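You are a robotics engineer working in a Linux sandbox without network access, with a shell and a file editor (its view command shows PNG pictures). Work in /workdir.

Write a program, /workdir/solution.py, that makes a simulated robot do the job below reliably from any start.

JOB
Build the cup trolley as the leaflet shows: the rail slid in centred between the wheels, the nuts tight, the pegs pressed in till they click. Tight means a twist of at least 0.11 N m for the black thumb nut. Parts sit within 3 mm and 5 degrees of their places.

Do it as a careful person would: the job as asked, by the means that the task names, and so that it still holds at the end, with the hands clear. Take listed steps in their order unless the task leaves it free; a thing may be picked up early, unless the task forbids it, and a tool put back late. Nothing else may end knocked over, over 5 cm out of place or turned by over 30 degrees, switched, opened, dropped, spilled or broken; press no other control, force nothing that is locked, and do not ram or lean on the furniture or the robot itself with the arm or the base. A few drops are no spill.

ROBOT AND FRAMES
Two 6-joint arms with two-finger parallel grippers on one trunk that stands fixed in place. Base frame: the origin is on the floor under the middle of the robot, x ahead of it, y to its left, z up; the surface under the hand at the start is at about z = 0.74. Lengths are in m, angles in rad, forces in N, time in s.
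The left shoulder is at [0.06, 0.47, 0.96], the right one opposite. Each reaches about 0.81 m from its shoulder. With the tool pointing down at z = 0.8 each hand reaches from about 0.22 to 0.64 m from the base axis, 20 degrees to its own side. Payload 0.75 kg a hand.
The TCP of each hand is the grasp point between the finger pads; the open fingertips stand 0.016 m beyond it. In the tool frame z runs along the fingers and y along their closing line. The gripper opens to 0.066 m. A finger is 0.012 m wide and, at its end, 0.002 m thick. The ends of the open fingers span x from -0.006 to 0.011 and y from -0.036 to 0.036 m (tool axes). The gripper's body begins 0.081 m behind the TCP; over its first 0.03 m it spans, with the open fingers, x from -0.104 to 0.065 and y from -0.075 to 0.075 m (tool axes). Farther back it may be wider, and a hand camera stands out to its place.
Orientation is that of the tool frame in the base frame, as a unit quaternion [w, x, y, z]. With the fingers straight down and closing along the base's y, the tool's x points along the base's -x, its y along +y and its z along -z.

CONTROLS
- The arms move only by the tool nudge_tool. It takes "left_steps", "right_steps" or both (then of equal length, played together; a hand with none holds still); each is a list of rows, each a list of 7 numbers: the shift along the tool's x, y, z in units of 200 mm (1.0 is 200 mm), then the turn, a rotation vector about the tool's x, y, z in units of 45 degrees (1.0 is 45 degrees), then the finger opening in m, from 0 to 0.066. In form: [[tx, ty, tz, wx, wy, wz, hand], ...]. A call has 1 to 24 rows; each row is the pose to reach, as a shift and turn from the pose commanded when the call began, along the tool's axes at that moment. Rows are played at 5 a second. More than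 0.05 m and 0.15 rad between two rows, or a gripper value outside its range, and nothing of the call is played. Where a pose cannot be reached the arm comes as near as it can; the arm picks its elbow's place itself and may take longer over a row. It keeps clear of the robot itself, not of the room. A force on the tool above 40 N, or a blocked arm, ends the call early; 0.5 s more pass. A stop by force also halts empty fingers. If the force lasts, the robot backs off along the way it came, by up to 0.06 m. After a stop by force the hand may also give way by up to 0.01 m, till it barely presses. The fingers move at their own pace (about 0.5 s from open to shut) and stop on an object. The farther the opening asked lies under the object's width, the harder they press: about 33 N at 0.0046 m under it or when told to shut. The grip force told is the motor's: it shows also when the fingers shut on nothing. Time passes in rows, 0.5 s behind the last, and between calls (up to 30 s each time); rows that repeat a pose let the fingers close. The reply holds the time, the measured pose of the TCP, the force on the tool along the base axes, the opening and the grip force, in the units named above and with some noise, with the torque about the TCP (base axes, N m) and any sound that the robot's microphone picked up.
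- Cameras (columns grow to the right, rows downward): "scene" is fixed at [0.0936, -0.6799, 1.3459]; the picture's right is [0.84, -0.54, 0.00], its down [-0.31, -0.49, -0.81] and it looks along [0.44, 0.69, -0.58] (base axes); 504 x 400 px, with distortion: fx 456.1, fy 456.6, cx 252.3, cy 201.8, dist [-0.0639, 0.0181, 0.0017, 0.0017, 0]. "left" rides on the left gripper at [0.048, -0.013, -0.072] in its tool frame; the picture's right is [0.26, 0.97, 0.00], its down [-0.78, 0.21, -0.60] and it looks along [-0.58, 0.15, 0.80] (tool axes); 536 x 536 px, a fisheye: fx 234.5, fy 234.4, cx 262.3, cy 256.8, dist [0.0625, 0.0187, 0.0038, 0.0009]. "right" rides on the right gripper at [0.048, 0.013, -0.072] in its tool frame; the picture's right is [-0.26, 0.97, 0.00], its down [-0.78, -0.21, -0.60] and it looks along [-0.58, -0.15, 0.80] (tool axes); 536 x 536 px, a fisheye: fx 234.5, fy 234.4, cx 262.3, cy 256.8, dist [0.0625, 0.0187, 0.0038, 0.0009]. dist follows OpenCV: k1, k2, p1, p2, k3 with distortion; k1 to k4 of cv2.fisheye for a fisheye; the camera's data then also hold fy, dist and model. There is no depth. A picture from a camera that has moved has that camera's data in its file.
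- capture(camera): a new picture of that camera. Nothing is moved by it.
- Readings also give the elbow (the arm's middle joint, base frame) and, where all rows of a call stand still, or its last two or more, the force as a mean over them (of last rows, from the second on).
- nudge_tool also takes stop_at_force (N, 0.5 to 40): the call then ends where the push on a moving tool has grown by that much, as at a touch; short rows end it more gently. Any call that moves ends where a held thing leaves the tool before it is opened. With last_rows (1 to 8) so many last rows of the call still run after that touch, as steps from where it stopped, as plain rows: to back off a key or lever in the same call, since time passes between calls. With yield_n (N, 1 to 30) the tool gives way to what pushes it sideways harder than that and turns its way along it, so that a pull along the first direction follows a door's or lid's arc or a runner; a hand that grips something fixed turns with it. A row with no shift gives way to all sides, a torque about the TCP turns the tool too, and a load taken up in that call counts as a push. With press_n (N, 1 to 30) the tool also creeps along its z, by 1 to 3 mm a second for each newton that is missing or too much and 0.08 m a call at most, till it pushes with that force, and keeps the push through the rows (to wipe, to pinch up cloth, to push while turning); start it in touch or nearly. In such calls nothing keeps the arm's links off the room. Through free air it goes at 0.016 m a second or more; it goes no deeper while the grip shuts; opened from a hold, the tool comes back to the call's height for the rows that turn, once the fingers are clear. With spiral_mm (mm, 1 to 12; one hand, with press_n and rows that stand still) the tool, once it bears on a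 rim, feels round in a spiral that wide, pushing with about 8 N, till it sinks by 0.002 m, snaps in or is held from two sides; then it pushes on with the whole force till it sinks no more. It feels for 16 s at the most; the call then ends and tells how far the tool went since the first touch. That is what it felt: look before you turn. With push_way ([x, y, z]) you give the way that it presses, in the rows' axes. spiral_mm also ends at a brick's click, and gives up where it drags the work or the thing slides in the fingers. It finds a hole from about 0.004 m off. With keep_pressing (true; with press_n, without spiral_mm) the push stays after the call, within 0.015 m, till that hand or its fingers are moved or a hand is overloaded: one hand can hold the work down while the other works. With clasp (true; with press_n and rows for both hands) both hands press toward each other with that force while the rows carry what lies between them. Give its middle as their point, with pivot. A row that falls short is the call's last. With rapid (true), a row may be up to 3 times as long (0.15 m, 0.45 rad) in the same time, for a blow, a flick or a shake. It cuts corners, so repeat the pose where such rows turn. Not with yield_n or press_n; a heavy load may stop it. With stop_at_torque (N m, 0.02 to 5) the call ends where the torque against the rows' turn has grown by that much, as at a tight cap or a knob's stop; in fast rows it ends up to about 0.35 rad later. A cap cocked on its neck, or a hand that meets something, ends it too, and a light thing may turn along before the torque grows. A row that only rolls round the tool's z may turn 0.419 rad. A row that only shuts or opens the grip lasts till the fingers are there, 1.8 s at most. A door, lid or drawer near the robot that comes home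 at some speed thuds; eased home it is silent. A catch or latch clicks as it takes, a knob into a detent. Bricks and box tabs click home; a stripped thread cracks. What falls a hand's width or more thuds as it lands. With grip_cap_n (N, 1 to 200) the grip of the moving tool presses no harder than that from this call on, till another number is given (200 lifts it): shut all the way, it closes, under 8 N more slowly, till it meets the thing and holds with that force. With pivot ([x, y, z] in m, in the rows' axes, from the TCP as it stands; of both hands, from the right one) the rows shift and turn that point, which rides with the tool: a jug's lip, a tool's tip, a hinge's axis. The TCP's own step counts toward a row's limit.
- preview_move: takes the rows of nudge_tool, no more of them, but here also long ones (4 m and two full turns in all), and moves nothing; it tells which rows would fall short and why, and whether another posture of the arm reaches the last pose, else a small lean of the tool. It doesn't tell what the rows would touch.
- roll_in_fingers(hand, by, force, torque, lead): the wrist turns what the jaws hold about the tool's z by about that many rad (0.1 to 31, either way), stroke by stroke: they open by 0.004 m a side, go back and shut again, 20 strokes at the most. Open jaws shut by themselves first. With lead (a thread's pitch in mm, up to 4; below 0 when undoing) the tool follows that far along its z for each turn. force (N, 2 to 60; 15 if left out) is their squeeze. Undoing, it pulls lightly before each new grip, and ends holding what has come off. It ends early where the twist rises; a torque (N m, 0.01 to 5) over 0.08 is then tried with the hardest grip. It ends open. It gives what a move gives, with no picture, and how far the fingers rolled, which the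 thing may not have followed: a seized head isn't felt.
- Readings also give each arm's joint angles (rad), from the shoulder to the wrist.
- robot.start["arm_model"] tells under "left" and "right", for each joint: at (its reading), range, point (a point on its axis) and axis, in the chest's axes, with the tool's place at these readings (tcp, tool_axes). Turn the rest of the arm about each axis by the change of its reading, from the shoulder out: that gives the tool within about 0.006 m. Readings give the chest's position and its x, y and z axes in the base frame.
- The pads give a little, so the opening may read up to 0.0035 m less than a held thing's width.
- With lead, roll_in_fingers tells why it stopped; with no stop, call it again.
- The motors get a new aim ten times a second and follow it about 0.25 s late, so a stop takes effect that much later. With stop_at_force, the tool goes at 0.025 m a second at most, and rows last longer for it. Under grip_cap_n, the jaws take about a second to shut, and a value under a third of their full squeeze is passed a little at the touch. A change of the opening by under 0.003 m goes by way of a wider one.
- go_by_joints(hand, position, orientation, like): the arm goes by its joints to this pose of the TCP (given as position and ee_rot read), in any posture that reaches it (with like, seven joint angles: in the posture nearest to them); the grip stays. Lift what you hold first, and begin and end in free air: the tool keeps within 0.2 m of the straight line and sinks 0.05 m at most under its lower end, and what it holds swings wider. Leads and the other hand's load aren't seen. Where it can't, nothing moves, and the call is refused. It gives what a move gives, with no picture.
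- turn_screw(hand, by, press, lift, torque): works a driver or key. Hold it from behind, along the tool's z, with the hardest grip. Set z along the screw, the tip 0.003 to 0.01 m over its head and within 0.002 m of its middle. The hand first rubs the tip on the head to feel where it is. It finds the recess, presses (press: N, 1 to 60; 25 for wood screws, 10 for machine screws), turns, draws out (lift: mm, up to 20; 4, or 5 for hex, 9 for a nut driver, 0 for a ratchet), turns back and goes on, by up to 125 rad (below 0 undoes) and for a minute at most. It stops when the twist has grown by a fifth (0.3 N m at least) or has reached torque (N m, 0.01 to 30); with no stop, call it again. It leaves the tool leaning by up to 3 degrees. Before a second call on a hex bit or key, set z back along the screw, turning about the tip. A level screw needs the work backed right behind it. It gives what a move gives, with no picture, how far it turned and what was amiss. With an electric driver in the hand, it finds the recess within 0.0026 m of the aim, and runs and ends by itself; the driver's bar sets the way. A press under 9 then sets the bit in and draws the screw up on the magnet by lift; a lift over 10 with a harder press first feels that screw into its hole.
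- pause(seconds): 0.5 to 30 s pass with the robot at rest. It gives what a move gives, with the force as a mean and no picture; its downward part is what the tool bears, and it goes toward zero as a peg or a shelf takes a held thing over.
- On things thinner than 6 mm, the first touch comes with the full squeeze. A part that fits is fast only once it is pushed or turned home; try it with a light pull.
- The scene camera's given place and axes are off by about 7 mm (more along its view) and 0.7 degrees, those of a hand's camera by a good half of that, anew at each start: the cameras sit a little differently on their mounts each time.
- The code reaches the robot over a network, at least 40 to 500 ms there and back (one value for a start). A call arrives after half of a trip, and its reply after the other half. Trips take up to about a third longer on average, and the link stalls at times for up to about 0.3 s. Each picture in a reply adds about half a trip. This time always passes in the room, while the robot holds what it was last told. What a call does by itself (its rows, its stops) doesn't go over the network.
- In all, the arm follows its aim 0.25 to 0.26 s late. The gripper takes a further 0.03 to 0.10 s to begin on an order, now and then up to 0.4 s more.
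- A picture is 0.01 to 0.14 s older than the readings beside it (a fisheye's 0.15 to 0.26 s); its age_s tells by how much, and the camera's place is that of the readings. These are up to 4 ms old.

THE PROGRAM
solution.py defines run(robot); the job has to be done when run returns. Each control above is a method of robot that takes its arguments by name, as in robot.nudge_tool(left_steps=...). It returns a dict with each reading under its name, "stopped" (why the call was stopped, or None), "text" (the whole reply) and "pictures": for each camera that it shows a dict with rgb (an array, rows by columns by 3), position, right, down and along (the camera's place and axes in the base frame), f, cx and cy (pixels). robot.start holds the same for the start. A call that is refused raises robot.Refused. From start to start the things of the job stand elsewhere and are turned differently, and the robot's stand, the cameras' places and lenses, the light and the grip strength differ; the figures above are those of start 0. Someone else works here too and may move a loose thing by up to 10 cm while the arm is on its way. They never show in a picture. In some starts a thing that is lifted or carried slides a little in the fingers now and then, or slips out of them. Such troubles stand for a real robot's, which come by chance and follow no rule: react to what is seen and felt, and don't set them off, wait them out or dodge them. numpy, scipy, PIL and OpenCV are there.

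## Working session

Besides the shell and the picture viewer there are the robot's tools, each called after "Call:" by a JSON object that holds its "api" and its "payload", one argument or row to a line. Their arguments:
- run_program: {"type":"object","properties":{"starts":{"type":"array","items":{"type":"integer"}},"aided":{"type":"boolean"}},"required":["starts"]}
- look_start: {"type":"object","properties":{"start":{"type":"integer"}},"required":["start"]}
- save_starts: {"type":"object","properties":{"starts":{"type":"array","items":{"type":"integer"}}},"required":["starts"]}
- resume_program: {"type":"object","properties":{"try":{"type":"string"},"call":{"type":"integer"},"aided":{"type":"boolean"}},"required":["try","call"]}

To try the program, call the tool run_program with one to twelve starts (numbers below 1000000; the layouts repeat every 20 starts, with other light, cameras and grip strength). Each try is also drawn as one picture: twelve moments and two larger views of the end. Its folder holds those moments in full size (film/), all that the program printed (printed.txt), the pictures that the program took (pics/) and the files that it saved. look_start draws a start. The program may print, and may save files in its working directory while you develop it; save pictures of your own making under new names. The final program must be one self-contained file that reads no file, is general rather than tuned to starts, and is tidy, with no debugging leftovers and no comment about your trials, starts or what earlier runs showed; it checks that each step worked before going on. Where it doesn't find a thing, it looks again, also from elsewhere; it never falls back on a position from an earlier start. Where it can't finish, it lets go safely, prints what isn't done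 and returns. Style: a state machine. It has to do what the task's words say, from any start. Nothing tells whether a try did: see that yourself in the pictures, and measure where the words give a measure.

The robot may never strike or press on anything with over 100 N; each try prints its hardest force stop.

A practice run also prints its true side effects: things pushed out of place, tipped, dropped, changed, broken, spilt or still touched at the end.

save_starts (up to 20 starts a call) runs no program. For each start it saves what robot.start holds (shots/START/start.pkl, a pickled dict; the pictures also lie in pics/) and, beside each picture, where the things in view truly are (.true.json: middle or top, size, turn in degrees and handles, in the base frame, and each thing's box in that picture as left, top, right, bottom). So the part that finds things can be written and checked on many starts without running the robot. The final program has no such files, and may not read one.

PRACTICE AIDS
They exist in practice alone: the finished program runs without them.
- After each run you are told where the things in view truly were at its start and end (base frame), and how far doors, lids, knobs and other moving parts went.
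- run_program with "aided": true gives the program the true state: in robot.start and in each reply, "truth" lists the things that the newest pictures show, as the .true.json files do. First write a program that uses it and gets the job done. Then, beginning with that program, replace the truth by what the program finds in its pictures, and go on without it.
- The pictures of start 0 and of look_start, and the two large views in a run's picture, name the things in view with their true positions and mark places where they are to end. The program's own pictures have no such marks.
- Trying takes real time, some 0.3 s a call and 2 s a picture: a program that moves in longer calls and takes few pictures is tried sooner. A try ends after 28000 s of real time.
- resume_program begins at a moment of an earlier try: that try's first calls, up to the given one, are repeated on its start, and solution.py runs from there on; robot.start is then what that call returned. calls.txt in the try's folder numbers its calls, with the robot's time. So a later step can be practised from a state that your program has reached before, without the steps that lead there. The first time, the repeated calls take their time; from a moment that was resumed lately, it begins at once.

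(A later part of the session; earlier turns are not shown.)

```bash
cd /workdir; ls; wc -l src/*.py tools/*.py; cat solution.py; ls runs
```

```text
__pycache__
det.py
hand.py
lib.py
pics
runs
shots
solution.py
src
start0
tools
v
vis.py
   128 src/cam.py
   127 src/det.py
   232 src/geo.py
   166 src/hands.py
   254 src/job.py
    80 src/kin.py
    40 src/kit.py
   153 src/motion.py
   223 src/plan.py
   173 src/survey.py
   213 src/world.py
    73 tools/ba.py
    85 tools/ba2.py
    22 tools/beam.py
    43 tools/cal1.py
    17 tools/cal2.py
    26 tools/cal3.py
    36 tools/cal4.py
    21 tools/cal5.py
    53 tools/cal6.py
    13 tools/chroma.py
    62 tools/dbg.py
   116 tools/det_old.py
    26 tools/dettest.py
    43 tools/dev.py
    28 tools/du.py
    28 tools/dv.py
    27 tools/fing.py
    63 tools/fing2.py
     9 tools/fr.py
    13 tools/fr2.py
    21 tools/fr3.py
    20 tools/fr4.py
    20 tools/fr5.py
     8 tools/hold1.py
    26 tools/lag.py
    11 tools/lay.py
    21 tools/mont.py
    20 tools/st1.py
     9 tools/st2.py
    31 tools/sv.py
    26 tools/sv2.py
    15 tools/sv3.py
   247 tools/vis_old.py
    10 tools/z1.py
    10 tools/zoom.py
  3088 total
import sys; sys.path.insert(0,'/workdir/tools')
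from dbg import *
def run(robot):
    robot=Tap(robot); H=start(robot,[('015_start2',349)]); B=H.body; plate=H.plate
    play(H,'deck',2)
    arm,seat=H.fetch(H.world.of_kind('deck'),frame(SEAT['deck']*MM*UP))
    def at(z,d=(0,0)): 
        T=H.over(arm,seat,z*MM); return frame(T[:3,3]+MM*np.r_[d,0],T[:3,:3])
    H.look(arm)
    x=at(0)[:2,0]; y=at(0)[:2,1]; print('axes',x,y,inv(plate.pose)[:3,:3]@at(0)[:3,0])
    for d in (-70*x,70*x,70*y,-70*y):
        print(strain('left',at(68,d)))
        if np.isfinite(strain('left',at(68,d))): H.travel(arm,at(68,d)); v=H.look(arm,plate); overlay(H,v,f'd{robot.n}',c=(268,268),half=268,sc=1)
    H.travel(arm,at(66)); B.reach(arm,at(61)); v=H.look(arm); overlay(H,v,f'd{robot.n}',c=(268,268),half=268,sc=1); save(H,'deckover')
002_start0
003_start0
004_start0
004_start1
004_start2
004_start3
005_start18
006_start10
006_start14
006_start17
006_start2
006_start3
006_start5
006_start8
006_start9
007_start0
007_start1
007_start10
007_start11
007_start19
007_start2
007_start3
007_start4
007_start5
007_start6
007_start7
007_start9
008_start19
009_start19
010_start11
011_start11
012_start11
013_start11
014_start11
014_start2
015_start11
015_start2
016_start11
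017_start2
```

```bash
cd /workdir; cat src/geo.py src/kit.py src/cam.py
```

```text
from collections import namedtuple

import cv2
import numpy as np
from scipy.linalg import block_diag
from scipy.spatial import cKDTree
from scipy.spatial.transform import Rotation

MM = 1e-3
DEG = np.pi / 180
UP = np.array([0.0, 0.0, 1.0])
TABLE = 0.74


# ---------------------------------------------------------------- geometry

def spin(v):
    return cv2.Rodrigues(np.asarray(v, float))[0]


def turn_of(R):
    return Rotation.from_matrix(R).as_rotvec()


def rot_z(a):
    c, s = np.cos(a), np.sin(a)
    return np.array([[c, -s, 0], [s, c, 0], [0, 0, 1]])


def rot_y(a):
    c, s = np.cos(a), np.sin(a)
    return np.array([[c, 0, s], [0, 1, 0], [-s, 0, c]])


def frame(p=(0, 0, 0), R=None):
    T = np.eye(4)
    T[:3, 3] = p
    if R is not None:
        T[:3, :3] = R
    return T


def moved(x):
    """The motion by a shift and a rotation vector."""
    return frame(x[:3], spin(x[3:]))


def nudged(T, x):
    """A pose shifted, and turned about its own origin, in its parent's axes."""
    return frame(T[:3, 3] + x[:3], spin(x[3:]) @ T[:3, :3])


def gap(A, B):
    """The shift and turn that take pose A to pose B, in their parent's axes."""
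    return np.r_[B[:3, 3] - A[:3, 3], turn_of(B[:3, :3] @ A[:3, :3].T)]


def raised(T, dz):
    return frame(T[:3, 3] + dz * UP, T[:3, :3])


def on_table(x, y, yaw=0.0):
    return frame((x, y, TABLE), rot_z(yaw))


def yaw_of(T):
    return np.arctan2(T[1, 0], T[0, 0])


def inv(T):
    return frame(-T[:3, :3].T @ T[:3, 3], T[:3, :3].T)


def apply(T, P):
    return np.asarray(P) @ T[:3, :3].T + T[:3, 3]


def norm(v):
    return np.linalg.norm(v, axis=-1)


def unit(v):
    return v / np.maximum(norm(v), 1e-12)[..., None]


def wrapped(a, period=2 * np.pi):
    return (a + period / 2) % period - period / 2


def ramp(x, a, b):
    return np.clip((x - a) / (b - a), 0, 1)


def segment(p, q, n):
    """Points along a straight edge, and its direction at each."""
    s = (np.arange(n)[:, None] + 0.5) / max(n, 1)
    return p + s * (q - p), np.tile(unit(q - p), (n, 1))


def between(p, d, low, high):
    """Where lines p + t d enter and leave a range."""
    d = np.where(np.abs(d) < 1e-9, 1e-9, d)
    a, b = (low - p) / d, (high - p) / d
    return np.minimum(a, b), np.maximum(a, b)


# ---------------------------------------------------------------- solids

SKIN = 0.2 * MM


class Round:
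    """A turned solid: (radius, height) pairs from the bottom up, and circles drawn on it, in mm."""

    def __init__(self, profile, rims=()):
        self.profile = np.array(profile, float).reshape(-1, 2) * MM
        self.rims = np.array(rims, float).reshape(-1, 2) * MM

    @staticmethod
    def ring(r, z, step):
        a = np.linspace(0, 2 * np.pi, max(12, int(2 * np.pi * r / step)), endpoint=False)
        out = np.c_[np.cos(a), np.sin(a), 0 * a]
        return r * out + z * UP, np.c_[-out[:, 1], out[:, 0], 0 * a], out

    def edges(self, eye, step):
        found = [self.ring(r, z, step)[:2] for r, z in self.rims]
        if not len(self.profile):
            return found
        chain = np.r_[[[0, self.profile[0, 1]]], self.profile, [[0, self.profile[-1, 1]]]]
        way = unit(np.diff(chain, axis=0))
        for k, (r, z) in enumerate(self.profile):
            P, T, out = self.ring(r, z, step)
            front = [np.sum((w[1] * out - w[0] * UP) * (eye - P), 1) > 0 for w in way[k:k + 2]]
            found.append((P[front[0] != front[1]], T[front[0] != front[1]]))
        for (r0, z0), (r1, z1) in zip(self.profile, self.profile[1:]):
            c = (r0 + (r1 - r0) * (eye[2] - z0) / max(z1 - z0, 1e-9)) / max(norm(eye[:2]), 1e-9)
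            n = int(np.hypot(r1 - r0, z1 - z0) / step)
            if abs(c) < 1 and n:
                for a in np.arctan2(eye[1], eye[0]) + np.array([1, -1]) * np.arccos(c):
                    out = np.array([np.cos(a), np.sin(a), 0])
                    found.append(segment(r0 * out + z0 * UP, r1 * out + z1 * UP, n))
        return found

    def hides(self, P, D, skin):
        hit = np.zeros(len(P), bool)
        nearest = -np.sum(P[:, :2] * D[:, :2], 1) / np.maximum(np.sum(D[:, :2] ** 2, 1), 1e-12)
        for (r0, z0), (r1, z1) in zip(self.profile, self.profile[1:]):
            if z1 - z0 < 2 * SKIN:
                continue
            t0, t1 = between(P[:, 2], D[:, 2], z0 + skin, z1 - skin)
            t0, t1 = np.maximum(t0, 0), np.minimum(t1, 1)
            for t in (t0, t1, np.clip(nearest, t0, np.maximum(t0, t1))):
                r = r0 + (r1 - r0) * ramp(P[:, 2] + t * D[:, 2], z0, z1)
                hit |= (t0 < t1) & (norm(P[:, :2] + t[:, None] * D[:, :2]) < r - skin)
        return hit

    def distance(self, P):
        """How far points lie beside or above the solid."""
        near = np.full(P.shape[:-1], np.inf)
        for (r0, z0), (r1, z1) in zip(self.profile, self.profile[1:]):
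            near = np.minimum(near, np.maximum(norm(P[..., :2]) - max(r0, r1), P[..., 2] - z1))
        return near


class Slab:
    """A plate with rounded corners, in mm."""

    def __init__(self, length, width, corner, bottom, top):
        self.half = np.array([length, width]) * MM / 2
        self.corner, self.z = corner * MM, (bottom * MM, top * MM)

    def edges(self, eye, step):
        inner = self.half - self.corner
        P, out = [], []
        for k, (sx, sy) in enumerate(((1, 1), (-1, 1), (-1, -1), (1, -1))):
            n = int(self.corner * np.pi / 2 / step)
            a = (k + (np.arange(n) + 0.5) / max(n, 1)) * np.pi / 2
            arc = np.c_[np.cos(a), np.sin(a)]
            side = np.array([-np.sin(k * np.pi / 2), np.cos(k * np.pi / 2)])
            p, q = inner * (sx, sy), inner * ((-sx, sy) if k % 2 == 0 else (sx, -sy))
            line = segment(p, q, int(norm(q - p) / step))[0]
            P += [p + self.corner * arc, line + self.corner * side]
            out += [arc, np.tile(side, (len(line), 1))]
        P, out = np.vstack(P), np.vstack(out)
        front = np.sum(out * (eye[:2] - P), 1) > 0
        T = np.c_[-out[:, 1], out[:, 0], 0 * front]
        found = []
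        for z, face in ((self.z[0], eye[2] < self.z[0]), (self.z[1], eye[2] > self.z[1])):
            keep = front != face
            found.append((np.c_[P[keep], np.full(keep.sum(), z)], T[keep]))
        return found

    def hides(self, P, D, skin):
        hit = np.zeros(len(P), bool)
        for cut in ((self.corner * 0.6, 0), (0, self.corner * 0.6)):
            high = np.r_[self.half - cut, self.z[1]] - skin
            low = np.r_[cut - self.half, self.z[0]] + skin
            t0, t1 = between(P, D, low, high)
            hit |= np.maximum(t0.max(1), 0) < np.minimum(t1.min(1), 1)
        return hit

    def distance(self, P):
        """How far points lie beside or above the solid."""
        beside = np.abs(P[..., :2]) - self.half
        return np.maximum(norm(np.maximum(beside, 0)) + np.minimum(beside.max(-1), 0), P[..., 2] - self.z[1])


class Shape:
    """Solids, each at its own place."""

    def __init__(self, *solids):
        self.solids = [s if isinstance(s, tuple) else (s, np.eye(4)) for s in solids]

    def joined(self, other, place):
        return Shape(*self.solids, *[(s, place @ T) for s, T in other.solids])

    def hides(self, P, eye, skin=SKIN):
        hit = np.zeros(len(P), bool)
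        for solid, T in self.solids:
            hit |= solid.hides(apply(inv(T), P), (eye - P) @ T[:3, :3], skin)
        return hit

    def distance(self, P):
        return np.min([solid.distance(apply(inv(T), P)) for solid, T in self.solids], 0)

    def contour(self, eye, step):
        """The edges that an eye sees, as points and tangents."""
        found = [(apply(T, P), D @ T[:3, :3].T) for solid, T in self.solids
                 for P, D in solid.edges(apply(inv(T), eye), step)]
        P, D = (np.vstack([edge[k] for edge in found]) for k in (0, 1))
        keep = ~self.hides(P, eye)
        return P[keep], D[keep]
from geo import *


# ---------------------------------------------------------------- the kit

STUDS = MM * np.array([(56, 26, 0), (56, -26, 0), (-56, 26, 0), (-56, -26, 0)])
PEG_HOLES = MM * np.array([(0, 41, 0), (35.5, -20.5, 0), (-35.5, -20.5, 0)])
PEG_ROW = MM * np.array([-32, 0, 32])


def make_shapes(g):
    stud = [Round([(g['ar'], g['pt']), (g['ar'], g['ah'] - 0.7), (g['ar'] - 0.7, g['ah'])]),
            Round([(g['tr'], g['ah']), (g['tr'], g['th'] - g['tc']), (g['tr'] - g['tc'], g['th'])])]
    studs = STUDS / (56, 26, 1) * (g['sx'], g['sy'], 1)
    holes = MM * np.array([(0, g['p0'], 0), (g['p1x'], g['p1y'], 0), (-g['p1x'], g['p1y'], 0)])
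    return {
        "plate": Shape(Slab(g['pl'], g['pw'], g['pc'], g['pb'], g['pt']), *[(s, frame(p)) for p in studs for s in stud]),
        "spacer": Shape(Round([(g['sr'], g['s0']), (g['sr'], g['sh'])], [(g['sb'], g['sh'])])),
        "wheel": Shape(Round([(g['wr2'], 16 - g['wz']), (g['wr'], 8 - g['wf']), (g['wr'], 8 + g['wf']), (g['wr2'], g['wz'])]),
                       Round([(g['hub'], g['wz']), (g['hub'], g['hz'])], [(g['wb'], g['hz'])])),
        "rail": Shape(Slab(g['rl'], g['rw'], 0, g['rb'], g['rt'])),
        "deck": Shape(Slab(g['dl'], g['dw'], g['dc'], g['db'], g['dt']),
                      Round([(g['br'], g['dt']), (g['br'], g['bh'] - 1), (g['br'] - 1, g['bh'])]),
                      *[(Round([], [(g['hr'], g['dt'])]), frame(p)) for p in studs],
                      *[(Round([], [(g['pr'], g['dt'])]), frame(p)) for p in holes]),
        "nut": Shape(Round([(g['nr'] - 1, g['nb']), (g['nr'], g['nb'] + 1), (g['nr'], g['nh'] - 1), (g['nr'] - 1, g['nh'])], [(g['nw'], g['nh'])])),
        "pad": Shape(Round([(g['cr'], g['cb']), (g['cr'], g['ch'])])),
        "holder": Shape(Slab(g['ol'], g['ow'], g['oc'], 0, g['ot'])),
        "peg": Shape(Round([(g['gr'], g['gb']), (g['gr'], g['gh'] - 1.5), (g['gr'] - 1.5, g['gh'])])),
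    }


G = dict(pl=150.05, pw=84.04, pc=8.56, pb=4.25, pt=11.2, sx=56, sy=26, ar=4.94, ah=37, tr=2.93, th=55.75, tc=0.85, sr=8.45, sb=5.3, sh=8.3, s0=0,
         wr=18, wr2=13.3, wf=1.7, wz=14.65, hub=10.8, hz=15.75, wb=5.43, rl=219.9, rw=18.95, rb=0, rt=20.15,
         dl=150.5, dw=102, dc=9.3, db=2, dt=10, br=19.7, bh=23.8, hr=3.2, pr=3.0, p0=41.1, p1x=35.8, p1y=-20.7,
         nr=9.87, nb=2.3, nh=13.4, nw=3.2, cr=27.8, cb=0, ch=16.65, ol=99, ow=38.1, oc=3.5, ot=14.5, gr=6, gb=14.5, gh=58.7)
SHAPES = make_shapes(G)
SEAT = {"spacer": 12, "wheel": 21, "rail": 19, "deck": 38, "nut": 47, "pad": 61, "peg": 37}
COUNT = {"plate": 1, "spacer": 4, "wheel": 4, "rail": 1, "deck": 1, "nut": 4, "pad": 1, "holder": 1, "peg": 3}
WEIGHTS = {"plate": 3.7, "rail": 1.0, "deck": 1.5}
from kit import *


# ---------------------------------------------------------------- pictures

SIDE = {"left": 1, "right": -1}
OPEN = 0.066

FINGER_EDGES = MM * np.array([
    [[-0.60, -0.07, 15.64], [-25.41, 6.70, -53.14]], [[9.10, 0.09, 15.52], [-0.60, -0.07, 15.64]],
    [[9.12, 2.57, 14.94], [18.41, 22.00, -31.09]], [[2.95, 1.86, -1.55], [-16.00, 6.98, -54.48]],
    [[2.94, 2.08, -3.18], [11.09, 6.18, -44.78]], [[-18.08, 7.64, -59.06], [-18.10, 7.64, -70.94]]])
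FINGER_HULLS = [
    MM * np.array([[-0.6, 0, 15.6], [9.1, 0, 15.6], [9.1, 2.6, 15], [-0.6, 2.6, 15], [20, 25, -38.5],
                   [20, 4.7, -38.5], [-25.4, 6.7, -53], [-25.4, 9, -53], [-23, 7.5, -59], [20, 25, -59]]),
    MM * np.array([[x, y, z] for y in (5.5, 25) for x, z in (
        (20, -38.5), (24.5, -41), (27.5, -45.5), (27.5, -52), (20.5, -71), (-18, -71))])]
SLIDE_HULL = MM * np.array([[x, y, z] for x in (-40, 21) for y in (-60, 60) for z in (-71, -85)])


def both_fingers(P, opening):
    return [(P + [0, opening / 2, 0]) * [1, s, 1] for s in (-1, 1)]


def nominal_mount(hand):
    """Where a hand's camera is meant to sit in the tool frame."""
    s = -SIDE[hand]
    axes = [[-0.2566 * s, -0.7766, -0.5755], [0.9665, -0.2062 * s, -0.1526 * s], [0, -0.5954, 0.8034]]
    return frame([0.0485, 0.0129 * s, -0.0722], Rotation.from_matrix(axes).as_matrix())


class View:
    """A hand camera's picture, with its fisheye lens and its pose."""

    def __init__(self, picture):
        self.rgb = np.asarray(picture["rgb"])[..., :3].astype(np.float32)
        self.focal = np.array([picture["f"], picture.get("fy", picture["f"])])
        self.centre = np.array([picture["cx"], picture["cy"]])
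        self.dist = np.array(picture["dist"], float)
        axes = np.array([picture["right"], picture["down"], picture["along"]]).T
        self.pose = frame(picture["position"], Rotation.from_matrix(axes).as_matrix())
        smooth = cv2.GaussianBlur(self.rgb, (0, 0), 0.6)
        self.slope = [cv2.Scharr(smooth, cv2.CV_32F, *d) / 32 for d in ((1, 0), (0, 1))]
        self.clear = np.ones(self.rgb.shape[:2], np.uint8)

    def lens(self, C):
        """Pixels of points given in the camera's frame."""
        k, r = self.dist, np.maximum(np.hypot(C[..., 0], C[..., 1]), 1e-12)
        a = np.arctan2(r, C[..., 2])
        b = np.minimum(a * a, 2.5)
        scale = a * (1 + b * (k[0] + b * (k[1] + b * (k[2] + b * k[3])))) / r
        return C[..., :2] * scale[..., None] * self.focal + self.centre

    def pixels(self, P):
        return self.lens(apply(inv(self.pose), P))

    def project(self, seen, P, T):
        """Pixels and normals of edge points, whose frame the camera sees at a given pose."""
        px = self.lens(apply(seen, P))
        along = unit(self.lens(apply(seen, P + 1e-4 * T)) - px)
        return px, np.c_[-along[:, 1], along[:, 0]]

    def pull(self, P, normal):
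        """How far pixels move along their normals when points move along the base axes."""
        px = self.pixels(P)
        return np.stack([np.sum((self.pixels(P + d) - px) * normal, 1) for d in 1e-5 * np.eye(3)], 1) / 1e-5

    @staticmethod
    def sample(image, px):
        shape, flat = np.shape(px)[:-1], np.asarray(px, np.float32).reshape(-1, 2)
        padded = np.r_[flat, np.zeros((256 - len(flat) % 256, 2), np.float32)]
        out = cv2.remap(image, padded.reshape(-1, 256, 2), None, cv2.INTER_LINEAR)
        return out.reshape((-1,) + image.shape[2:])[:len(flat)].reshape(shape + image.shape[2:])

    def shows(self, px):
        return self.sample(self.clear, px) > 0

    def contrast(self, px, normal):
        """How fast the colour changes across an edge."""
        g = self.sample(self.slope[0], px) * normal[..., :1] + self.sample(self.slope[1], px) * normal[..., 1:]
        return np.sqrt(np.mean(g * g, -1))

    def edge_offsets(self, px, normal, reach):
        """How far along its normal each point finds an edge, and how strong that is."""
        s = np.arange(-reach - 0.5, reach + 0.51, 0.5)
        c = self.contrast(px[:, None] + s[:, None] * normal[:, None], normal[:, None])
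        peak = (c[:, 1:-1] >= c[:, :-2]) & (c[:, 1:-1] >= c[:, 2:])
        k = 1 + np.argmax(peak * c[:, 1:-1] * np.exp(-(s[1:-1] / reach) ** 2), 1)
        a, b, d = (c[np.arange(len(c)), k + i] for i in (-1, 0, 1))
        return s[k] + np.clip(0.25 * (a - d) / np.minimum(a - 2 * b + d, -1e-6), -0.5, 0.5), b * peak.any(1)

    def mask_hand(self, mount, opening):
        """Marks which pixels look past the hand."""
        clear = np.zeros(self.rgb.shape[:2], np.uint8)
        cv2.circle(clear, tuple(int(c) for c in self.centre), 293, 1, -1)
        for hull in [h for piece in FINGER_HULLS for h in both_fingers(piece, opening)] + [SLIDE_HULL]:
            C = apply(inv(mount), hull)
            C[:, 2] = np.maximum(C[:, 2], MM)
            C = unit(C[cv2.convexHull((C[:, :2] / C[:, 2:]).astype(np.float32), returnPoints=False)[:, 0]])
            rim = np.vstack([segment(p, q, 40)[0] for p, q in zip(C, np.roll(C, -1, 0))])
            cv2.fillPoly(clear, [np.round(self.lens(rim)).astype(np.int32)], 0)
        self.clear = cv2.erode(clear, cv2.getStructuringElement(cv2.MORPH_ELLIPSE, (7, 7)), borderValue=0)


def fit_mount(views, nominal):
    """The camera's true place on the hand, from the outlines of the open fingers."""
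    lines = [segment(p + 0.05 * (q - p), q - 0.15 * (q - p), 6 + int(norm(q - p) / (3 * MM)))
             for edges in both_fingers(FINGER_EDGES, OPEN) for p, q in edges]
    P, T = (np.vstack([line[k] for line in lines]) for k in (0, 1))

    def project(x):
        return views[0].project(inv(nominal @ moved(x)), P, T)

    side = np.arange(-7.5, 7.6, 0.75)
    shifts = MM * np.stack(np.meshgrid(side, side, np.arange(-18, 18.1, 1.5)), -1).reshape(-1, 3)
    px, normal = views[0].lens(apply(inv(nominal), P) - shifts[:, None]), project(np.zeros(6))[1]
    x = np.r_[shifts[np.argmax(sum(np.sqrt(view.contrast(px, normal)).sum(1) for view in views))], 0, 0, 0]
    prior = np.diag(1 / np.array([2 * MM, 2 * MM, 4.7 * MM] + [0.25 * DEG] * 3) ** 2)
    for reach in (6, 5, 4, 3, 2, 2, 2):
        px, normal = project(x)
        J = np.array([np.sum((project(x + d)[0] - px) * normal, 1) for d in 1e-5 * np.eye(6)]).T / 1e-5
        H, b = prior.copy(), -prior @ x
        for view in views:
            offset, strength = view.edge_offsets(px, normal, reach)
            w = 3 * np.minimum(strength / 8, 1) ** 2 / (1 + (4 * offset / reach) ** 2) / len(views)
            H, b = H + J.T @ (w[:, None] * J), b + J.T @ (w * offset)
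        x = x + np.linalg.solve(H, b)
    return nominal @ moved(x)
```

```bash
cd /workdir; cat src/det.py src/kin.py src/world.py
```

```text
from cam import *


# ---------------------------------------------------------------- finding parts by colour

BENCH = np.array([(0.16, -0.60), (0.80, 0.52)])
CELL = 2 * MM
LOOKS = {  # outline in mm, height of its widest face in mm, turns to try
    "nut": ((19.5, 19.5), 13, 0), "spacer": ((17, 17), 9, 0), "wheel": ((36, 36), 9, 0), "pad": ((56, 56), 16, 0),
    "deck": ((150, 102), 9, 24), "plate": ((150, 84), 9, 24), "rail": ((220, 20), 16, 48), "holder": ((100, 38), 13, 24)}


def bench_grid(low=BENCH[0], high=BENCH[1], cell=CELL):
    return np.dstack(np.meshgrid(*[np.arange(a, b, cell) for a, b in zip(low, high)], indexing="ij"))


def at_height(xy, z):
    return np.concatenate([xy, np.full(xy.shape[:-1] + (1,), TABLE + z)], -1)


def colours(view, tint=None):
    """Per pixel: lightness, warmth and yellowness, each measured from the bare table's; and the table's own."""
    L = np.log(cv2.GaussianBlur(view.rgb, (0, 0), 0.7) + 12)
    F = np.dstack([L[..., 1], L[..., 0] - L[..., 2], L[..., 1] - (L[..., 0] + L[..., 2]) / 2])
    px = view.pixels(at_height(bench_grid((0.28, -0.36), (0.62, 0.34), 8 * MM), 0))
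    table = view.sample(F, px[view.shows(px)])
    base = np.median(table, 0) if tint is None else tint
    for _ in range(3):
        like = np.all(np.abs(table - base) < (0.8, 0.06, 0.025), 1)
        base = np.median(table[like], 0) if like.sum() > 20 else base
    small, clear = F[2::4, 2::4], view.clear[2::4, 2::4] > 0
    bare = (clear & np.all(np.abs(small - base) < (0.45, 0.05, 0.02), -1)).astype(np.float32)
    local = (cv2.GaussianBlur(small * bare[..., None], (0, 0), 9) + 0.01 * base) / (
        cv2.GaussianBlur(bare, (0, 0), 9)[..., None] + 0.01)
    return F - cv2.resize(local.astype(np.float32), F.shape[1::-1]), base


def classes(colour):
    """How much colours look like each of the materials on the table."""
    light, warm, yellow = np.moveaxis(colour, -1, 0)
    return dict(
        table=ramp(np.abs(warm + 0.005), 0.085, 0.045) * ramp(light, -1.2, -0.8),
        tape=ramp(yellow, 0.04, 0.1),
        grey=ramp(warm, -0.04, -0.09) * ramp(warm, -0.55, -0.4),
        dark=ramp(light, -0.22, -0.48) * ramp(warm, -0.02, -0.08) * ramp(warm, -0.55, -0.4),
        dim=ramp(light, 0.1, -0.3),
        light=ramp(light, -0.15, 0.1),
        blue=ramp(warm, -0.3, -0.5),
        wood=ramp(warm, 0.1, 0.25) * ramp(yellow, 0.12, 0.07) * ramp(yellow, -0.1, -0.04),
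        yellow=ramp(warm, 0.2, 0.35) * ramp(yellow, 0.06, 0.12))


def band(size, yaw, inner, outer, cell):
    """A kernel over what lies between two margins round an outline (mm)."""
    step = cell / MM
    n = int(((max(size) if yaw is None else np.hypot(*size)) / 2 + outer) / step) + 1
    g = np.dstack(np.meshgrid(*[np.arange(-n, n + 1) * step] * 2, indexing="ij"))
    d = norm(g) - size[0] / 2 if yaw is None else np.max(np.abs(g @ rot_z(yaw)[:2, :2]) - np.array(size) / 2, -1)
    k = ramp(d, inner - step / 2, inner + step / 2) * ramp(d, outer + step / 2, outer - step / 2)
    return (k / k.sum()).astype(np.float32)


class Plan:
    """A view's colours laid out as maps of level planes over the table."""

    def __init__(self, view, low=BENCH[0], high=BENCH[1]):
        self.view, self.xy, self.levels = view, bench_grid(low, high), {}

    def level(self, mm):
        if mm not in self.levels:
            view = self.view
            C = apply(inv(view.pose), at_height(self.xy, mm * MM)).astype(np.float32)
            px = view.lens(C)
            sharp = np.sum(C * C, -1) < 0.8 * (view.pose[2, 3] - TABLE)
            self.levels[mm] = dict(classes(view.sample(view.colours, px)), seen=1.0 * (view.shows(px) & sharp))
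        return self.levels[mm]

    def tests(self, kind):
        """What a kind of part shows within and round its outline: (map, inner margin, outer margin)."""
        low, top = self.level(0), self.level(LOOKS[kind][1])
        bare = np.max([np.maximum(m["table"], m["tape"]) for m in (low, top)], 0)
        if kind == "nut":
            return [(top["dark"], -6, -2), (bare, 2.5, 7)]
        if kind == "spacer":
            return [(top["grey"] * (1 - 0.8 * top["dark"]), -3, -1), (bare, 3, 7)]
        if kind == "wheel":
            return [(top["grey"], -12, -4), (top["light"], -6, -2), (bare, 3, 7)]
        if kind == "pad":
            return [(top["wood"], -99, -2), (1 - top["wood"] * low["wood"], 2, 8), (bare, 3, 8)]
        if kind == "deck":
            return [(top["blue"], -99, -2), (top["blue"], -10, -2), (1 - top["blue"] * low["blue"], 2, 8)]
        if kind == "plate":
            body = np.maximum(top["grey"] * (0.6 + 0.4 * top["dim"]), top["dark"])
            return [(body, -99, -2), (body, -8, -2), (bare, 3, 9)]
        if kind == "rail":
            return [(top["grey"] * (1 - 0.6 * top["dark"]), -99, -2), (bare, 2, 9)]
        return [(np.maximum(top["wood"], 0.9 * top["yellow"]), -99, -2), (bare, 3, 9)]

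    def find(self, kind, least):
        """Places where a kind of part shows, as (score, pose), the best first."""
        size, height, turns = LOOKS[kind]
        skip = 2 if turns else 1

        def thinned(image):
            return cv2.blur(image.astype(np.float32), (2 * skip - 1,) * 2)[::skip, ::skip]

        seen = self.level(height)["seen"]
        tests = [(thinned(values * seen), inner, outer) for values, inner, outer in self.tests(kind)]
        seen, xy = thinned(seen), self.xy[::skip, ::skip]
        yaws = np.arange(turns) * np.pi / turns if turns else [None]
        scores = np.ones((len(yaws),) + seen.shape, np.float32)
        for score, yaw in zip(scores, yaws):
            for values, inner, outer in tests:
                k = band(size, yaw, inner, outer, CELL * skip)
                mean, part = (cv2.filter2D(m, -1, k, borderType=cv2.BORDER_CONSTANT) for m in (values, seen))
                score *= mean / np.maximum(part, 0.7)
                if score.max() < 0.8 * least:
                    break
        score, found = scores.max(0), []
        while score.max() > least and len(found) < 12:
            at = np.unravel_index(score.argmax(), score.shape)
            away = norm(xy - xy[at])
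            w = np.maximum(score - 0.85 * score[at], 0) * (away < 6 * MM * skip)
            x, y = np.tensordot(w, xy, 2) / w.sum()
            found.append((float(score[at]), on_table(x, y, yaws[scores[:, at[0], at[1]].argmax()] or 0.0)))
            score[away < 0.9 * max(size) * MM] = 0
        return found
from det import *


# ---------------------------------------------------------------- arm geometry

UPPER_ARM, FOREARM, HAND = np.array([0.05955, 0, 0.3]), 0.3, 0.1998
DOWN = np.diag([-1.0, 1.0, -1.0])


def shoulder(hand):
    return np.array([0.06, 0.47 * SIDE[hand], 0.96])


def forward(hand, q):
    """The tool's pose for waist, shoulder, elbow, forearm roll, wrist pitch and twist."""
    waist = rot_z(q[0])
    fore = waist @ rot_y(q[1] + q[2])
    R = fore @ rot_z(q[3]) @ rot_y(q[4]) @ rot_z(q[5])
    return frame(shoulder(hand) + waist @ rot_y(q[1]) @ UPPER_ARM + fore[:, 2] * FOREARM + R[:, 2] * HAND, R)


def wrist(hand, T):
    return T[:3, 3] - T[:3, 2] * HAND - shoulder(hand)


def inverse(hand, T):
    """The joint angles for a pose of the tool, or for the nearest one that the arm reaches."""
    w, upper, lean = wrist(hand, T), norm(UPPER_ARM), np.arctan2(UPPER_ARM[0], UPPER_ARM[2])
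    bend = np.arccos(np.clip((w @ w - upper ** 2 - FOREARM ** 2) / (2 * upper * FOREARM), -1, 1))
    lift = np.arctan2(norm(w[:2]), w[2]) - np.arctan2(FOREARM * np.sin(bend), upper + FOREARM * np.cos(bend))
    waist = np.arctan2(w[1], w[0])
    M = (rot_z(waist) @ rot_y(lift + bend)).T @ T[:3, :3]
    return np.array([waist, lift - lean, bend + lean, np.arctan2(M[1, 2], M[0, 2]),
                     np.arccos(np.clip(M[2, 2], -1, 1)), np.arctan2(M[2, 1], -M[2, 0])])


def jacobian(hand, q):
    T = forward(hand, q)
    return np.array([gap(T, forward(hand, q + d)) for d in 1e-6 * np.eye(6)]).T / 1e-6


def pointing(p, heading, tilt=0.0):
    """A pose with the fingers down, or tilted from there toward a heading."""
    return frame(p, rot_z(heading) @ rot_y(-tilt) @ DOWN)


def bearing(hand, p):
    d = np.asarray(p)[:2] - shoulder(hand)[:2]
    return np.arctan2(d[1], d[0])


class Calibration:
    """How an arm's true joints and camera differ from what it reads."""

    def __init__(self, hand):
        self.hand, self.mount = hand, nominal_mount(hand)
        self.errors, self.slip = np.zeros(8), np.zeros(6)

    def prior(self):
        middle = (0.42, 0.15 * SIDE[self.hand], 0.85)
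        q = inverse(self.hand, pointing(middle, bearing(self.hand, middle)))
        J = jacobian(self.hand, q)[:3] @ self.effects(q)
        spread = np.array([2.0, 2.0, 2.0, 3.0, 3.0, 2.2, 0.4, 0.8]) * DEG
        return np.linalg.inv(np.diag(spread ** -2) + J.T @ J / (5 * MM) ** 2)

    def effects(self, q):
        """Joint changes per error: six offsets, and the sag of shoulder and elbow under their load."""
        fore = np.sin(q[1] + q[2])
        sag = np.zeros((6, 2))
        sag[1, 0], sag[2, 1] = np.sin(q[1] + 0.2) + 0.6 * fore - 1.2, fore - 1
        return np.c_[np.eye(6), sag]

    def tool(self, q, slip=None):
        """The true pose of the tool at a reading of the joints."""
        return nudged(forward(self.hand, q + self.effects(q) @ self.errors), self.slip if slip is None else slip)

    def reading(self, T):
        """What the joints read when the tool is truly at a pose."""
        q = inverse(self.hand, nudged(T, -self.slip))
        return q - self.effects(q) @ self.errors
from kin import *


# ---------------------------------------------------------------- what is known of the table

SLIP = np.array([0.7 * MM] * 3 + [0.15 * DEG] * 3)
LOOSE = np.array([0.03, 0.03, 0.3])


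class Part:
    """A thing of the kit, or several that are joined."""

    def __init__(self, kind, pose):
        self.kind, self.pose, self.shape = kind, pose, SHAPES[kind]
        self.joined = []
        self.radius = 0.125 if kind in ("plate", "deck", "rail") else 0.06 if kind in ("holder", "peg") else 0.03

    @property
    def xy(self):
        return self.pose[:2, 3]

    def join(self, kind, place):
        self.joined.append((kind, place))
        self.shape = self.shape.joined(SHAPES[kind], place)

    def part_with(self, kind):
        """Takes the joined parts of a kind off again; gives their places."""
        joined, self.joined, self.shape = self.joined, [], SHAPES[self.kind]
        for other, place in joined:
            if other != kind:
                self.join(other, place)
        return [place for other, place in joined if other == kind]

    def state(self):
        return np.r_[self.xy, yaw_of(self.pose)]

    def distance(self, P):
        return self.shape.distance(apply(inv(self.pose), P))

    def covers(self, mark, view):
        """Whether a mark of a view lies on this part."""
        back = inv(self.pose)
        return self.shape.hides(apply(back, mark.pose()[None, :3, 3] + mark.P[0, 2] * UP), apply(back, view.pose[:3, 3]), -3 * MM)[0]


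class Outline:
    """The edge points of a part that a view shows."""

    def __init__(self, view, part, others=(), spacing=2.5):
        self.view, self.part = view, part
        eye = view.pose[:3, 3]
        step = spacing * norm(part.pose[:3, 3] - eye) / view.focal[0]
        P, T = part.shape.contour(apply(inv(part.pose), eye), step)
        W = apply(part.pose, P)
        keep = view.shows(view.pixels(W))
        for other in others:
            if other is not part and keep.any() and self.may_hide(other, W[keep], eye):
                back = inv(other.pose)
                keep[keep] = ~other.shape.hides(apply(back, W[keep]), apply(back, eye), -0.5 * MM)
        self.P, self.T = P[keep], T[keep]

    @staticmethod
    def may_hide(other, W, eye):
        return norm(np.cross(unit(W - eye), other.pose[:3, 3] - eye)).min() < other.radius + 0.01

    def project(self):
        return self.view.project(inv(self.view.pose) @ self.part.pose, self.P, self.T)

    def measure(self, reach):
        """World points, their normals in the picture, the edges' offsets from them, and weights."""
        px, normal = self.project()
        offset, strength = self.view.edge_offsets(px, normal, reach)
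        w = 4 * ramp(strength, 1.5, 9) / (1 + (3 * offset / reach) ** 2) ** 2 * min(1, np.sqrt(30 / len(px)))
        return apply(self.part.pose, self.P), normal, offset, w

    def search(self, shift, turn):
        """The part's pose, within a shift and a turn on the table, that puts most points on edges."""
        view, pose, best = self.view, self.part.pose, (-1, None)
        side = np.linspace(-shift, shift, 21)
        shifts = np.stack(np.meshgrid(side, side, [0]), -1).reshape(-1, 1, 3)
        every = slice(None, None, 1 + len(self.P) // 120)
        for a in np.linspace(-turn, turn, 1 + 2 * int(turn / DEG)):
            seen = inv(view.pose) @ pose @ frame(R=rot_z(a))
            normal = view.project(seen, self.P[every], self.T[every])[1]
            px = view.lens(apply(seen, self.P[every]) + shifts @ view.pose[:3, :3])
            score = np.mean(np.sqrt(np.minimum(view.contrast(px, normal), 10)) * view.shows(px), 1)
            if score.max() > best[0]:
                best = (score.max(), nudged(pose, np.r_[shifts[score.argmax(), 0], 0, 0, a]))
        return best[1]

    def support(self):
        """The share of the points that lie on an edge."""
        if not len(self.P):
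            return 0.0
        offset, strength = self.view.edge_offsets(*self.project(), 2)
        return float(np.mean(ramp(strength, 1.5, 4) * ramp(np.abs(offset), 1.4, 0.7)))


def fit_alone(view, part, others, pivot, spread, reaches):
    """Fits one part's whole pose to a view; spread tells, in a frame on the part, how far it may have moved."""
    axes = block_diag(pivot[:3, :3], pivot[:3, :3])
    known = axes @ np.diag(np.asarray(spread, float) ** -2) @ axes.T
    start, fixed = pivot, inv(pivot) @ part.pose
    for reach in reaches:
        outline = Outline(view, part, others)
        if len(outline.P) < 8:
            return 0.0
        W, normal, offset, w = outline.measure(reach)
        g = view.pull(W, normal)
        J = np.c_[g, np.cross(W - pivot[:3, 3], g)]
        pivot = nudged(pivot, np.linalg.solve(known + J.T @ (w[:, None] * J), J.T @ (w * offset) - known @ gap(start, pivot)))
        part.pose = pivot @ fixed
    return Outline(view, part, others).support()


class Mark:
    """Where a view's colours showed a part."""

    def __init__(self, view, kind, score, pose):
        self.view, self.kind, self.score, self.part = view, kind, score, None
        size, height, turns = LOOKS[kind]
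        self.P = MM * np.array([(x * size[0] / 3, 0, height) for x in ((-1, 1) if turns else (0,))])
        self.rays = unit(apply(inv(view.pose) @ pose, self.P))

    def pose(self):
        """The part's place by the view's present pose."""
        eye, D = self.view.pose[:3, 3], self.rays @ self.view.pose[:3, :3].T
        W = eye + D * ((TABLE + self.P[0, 2] - eye[2]) / D[:, 2:])
        return on_table(*W.mean(0)[:2], np.arctan2(*(W[-1] - W[0])[1::-1]))

    def measure(self, reach):
        W, px = apply(self.part.pose, self.P), self.view.lens(self.rays)
        miss = min((px[::way] - self.view.pixels(W) for way in (1, -1)), key=np.linalg.norm)
        w = (0.1 if len(W) > 1 else 1.0) / (1 + (norm(miss) / reach) ** 2)
        return np.repeat(W, 2, 0), np.tile(np.eye(2), (len(W), 1)), miss.ravel(), np.repeat(w, 2)


class World:
    """The parts on the table and both arms' errors, estimated together from the pictures."""

    def __init__(self):
        self.arms = {hand: Calibration(hand) for hand in SIDE}
        self.parts = []
        self.cov = block_diag(*[arm.prior() for arm in self.arms.values()])
        self.mean, self.fitted = self.state(), None

    def state(self):
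        return np.concatenate([arm.errors for arm in self.arms.values()] + [part.state() for part in self.parts])

    def slot(self, part):
        return 16 + 3 * self.parts.index(part) + np.arange(3)

    def of_kind(self, kind):
        return [part for part in self.parts if part.kind == kind]

    def add(self, part, spread=LOOSE):
        """Puts a part on the map at its present pose, or anew if it is there already."""
        if part in self.parts:
            self.remove(part)
        self.parts.append(part)
        self.mean, self.cov = np.r_[self.mean, part.state()], block_diag(self.cov, np.diag(np.square(spread)))
        return part

    def remove(self, part):
        keep = np.delete(np.arange(len(self.mean)), self.slot(part))
        self.mean, self.cov = self.mean[keep], self.cov[np.ix_(keep, keep)]
        self.parts.remove(part)

    def locate(self, view):
        arm = self.arms[view.hand]
        view.tool = arm.tool(view.q, view.slip)
        view.pose = view.tool @ arm.mount

    def solve(self, views, clues, reaches):
        """Fits arms, parts and the views' own small errors to marks or outlines."""
        n, known = len(self.mean), np.linalg.inv(self.cov)
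        prior = block_diag(known, *[np.diag(SLIP ** -2)] * len(views))
        joints = [jacobian(v.hand, v.q) @ self.arms[v.hand].effects(v.q) for v in views]
        for reach in reaches:
            drift = self.state() - self.mean
            drift[18::3] = wrapped(drift[18::3])
            H, b = prior.copy(), -prior @ np.concatenate([drift] + [view.slip for view in views])
            for clue in clues:
                view, part, k = clue.view, clue.part, views.index(clue.view)
                W, normal, offset, w = clue.measure(reach)
                g = view.pull(W, normal)
                by_tool = -np.c_[g, np.cross(W - view.tool[:3, 3], g)]
                J = np.c_[by_tool @ joints[k], g[:, :2], np.cross(W - part.pose[:3, 3], g)[:, 2], by_tool]
                at = np.r_[8 * list(SIDE).index(view.hand) + np.arange(8), self.slot(part), n + 6 * k + np.arange(6)]
                H[np.ix_(at, at)] += J.T @ (w[:, None] * J)
                b[at] += J.T @ (w * offset)
            x = np.linalg.solve(H, b)
            for arm, step in zip(self.arms.values(), x[:16].reshape(2, 8)):
                arm.errors = arm.errors + step
            for part, step in zip(self.parts, x[16:n].reshape(-1, 3)):
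                part.pose = nudged(part.pose, np.r_[step[:2], 0, 0, 0, step[2]])
            for view, step in zip(views, x[n:].reshape(-1, 6)):
                view.slip = view.slip + step
                self.locate(view)
            self.fitted = H

    def commit(self):
        """Takes the last fit as what is known from now on."""
        n = len(self.mean)
        wander = np.r_[np.full(16, 0.01 * DEG), np.tile([0.05 * MM, 0.05 * MM, 0.03 * DEG], len(self.parts))]
        self.mean, self.cov = self.state(), np.linalg.inv(self.fitted)[:n, :n] + np.diag(wander ** 2)

    def outlines(self, view, held=()):
        """The outlines of all parts that a view shows well enough."""
        eye = view.pose[:3, 3]
        near = [part for part in self.parts if norm(part.pose[:3, 3] - eye) < 0.45]
        found = [Outline(view, part, self.parts + list(held)) for part in near]
        return [outline for outline in found if len(outline.P) >= 8]
```

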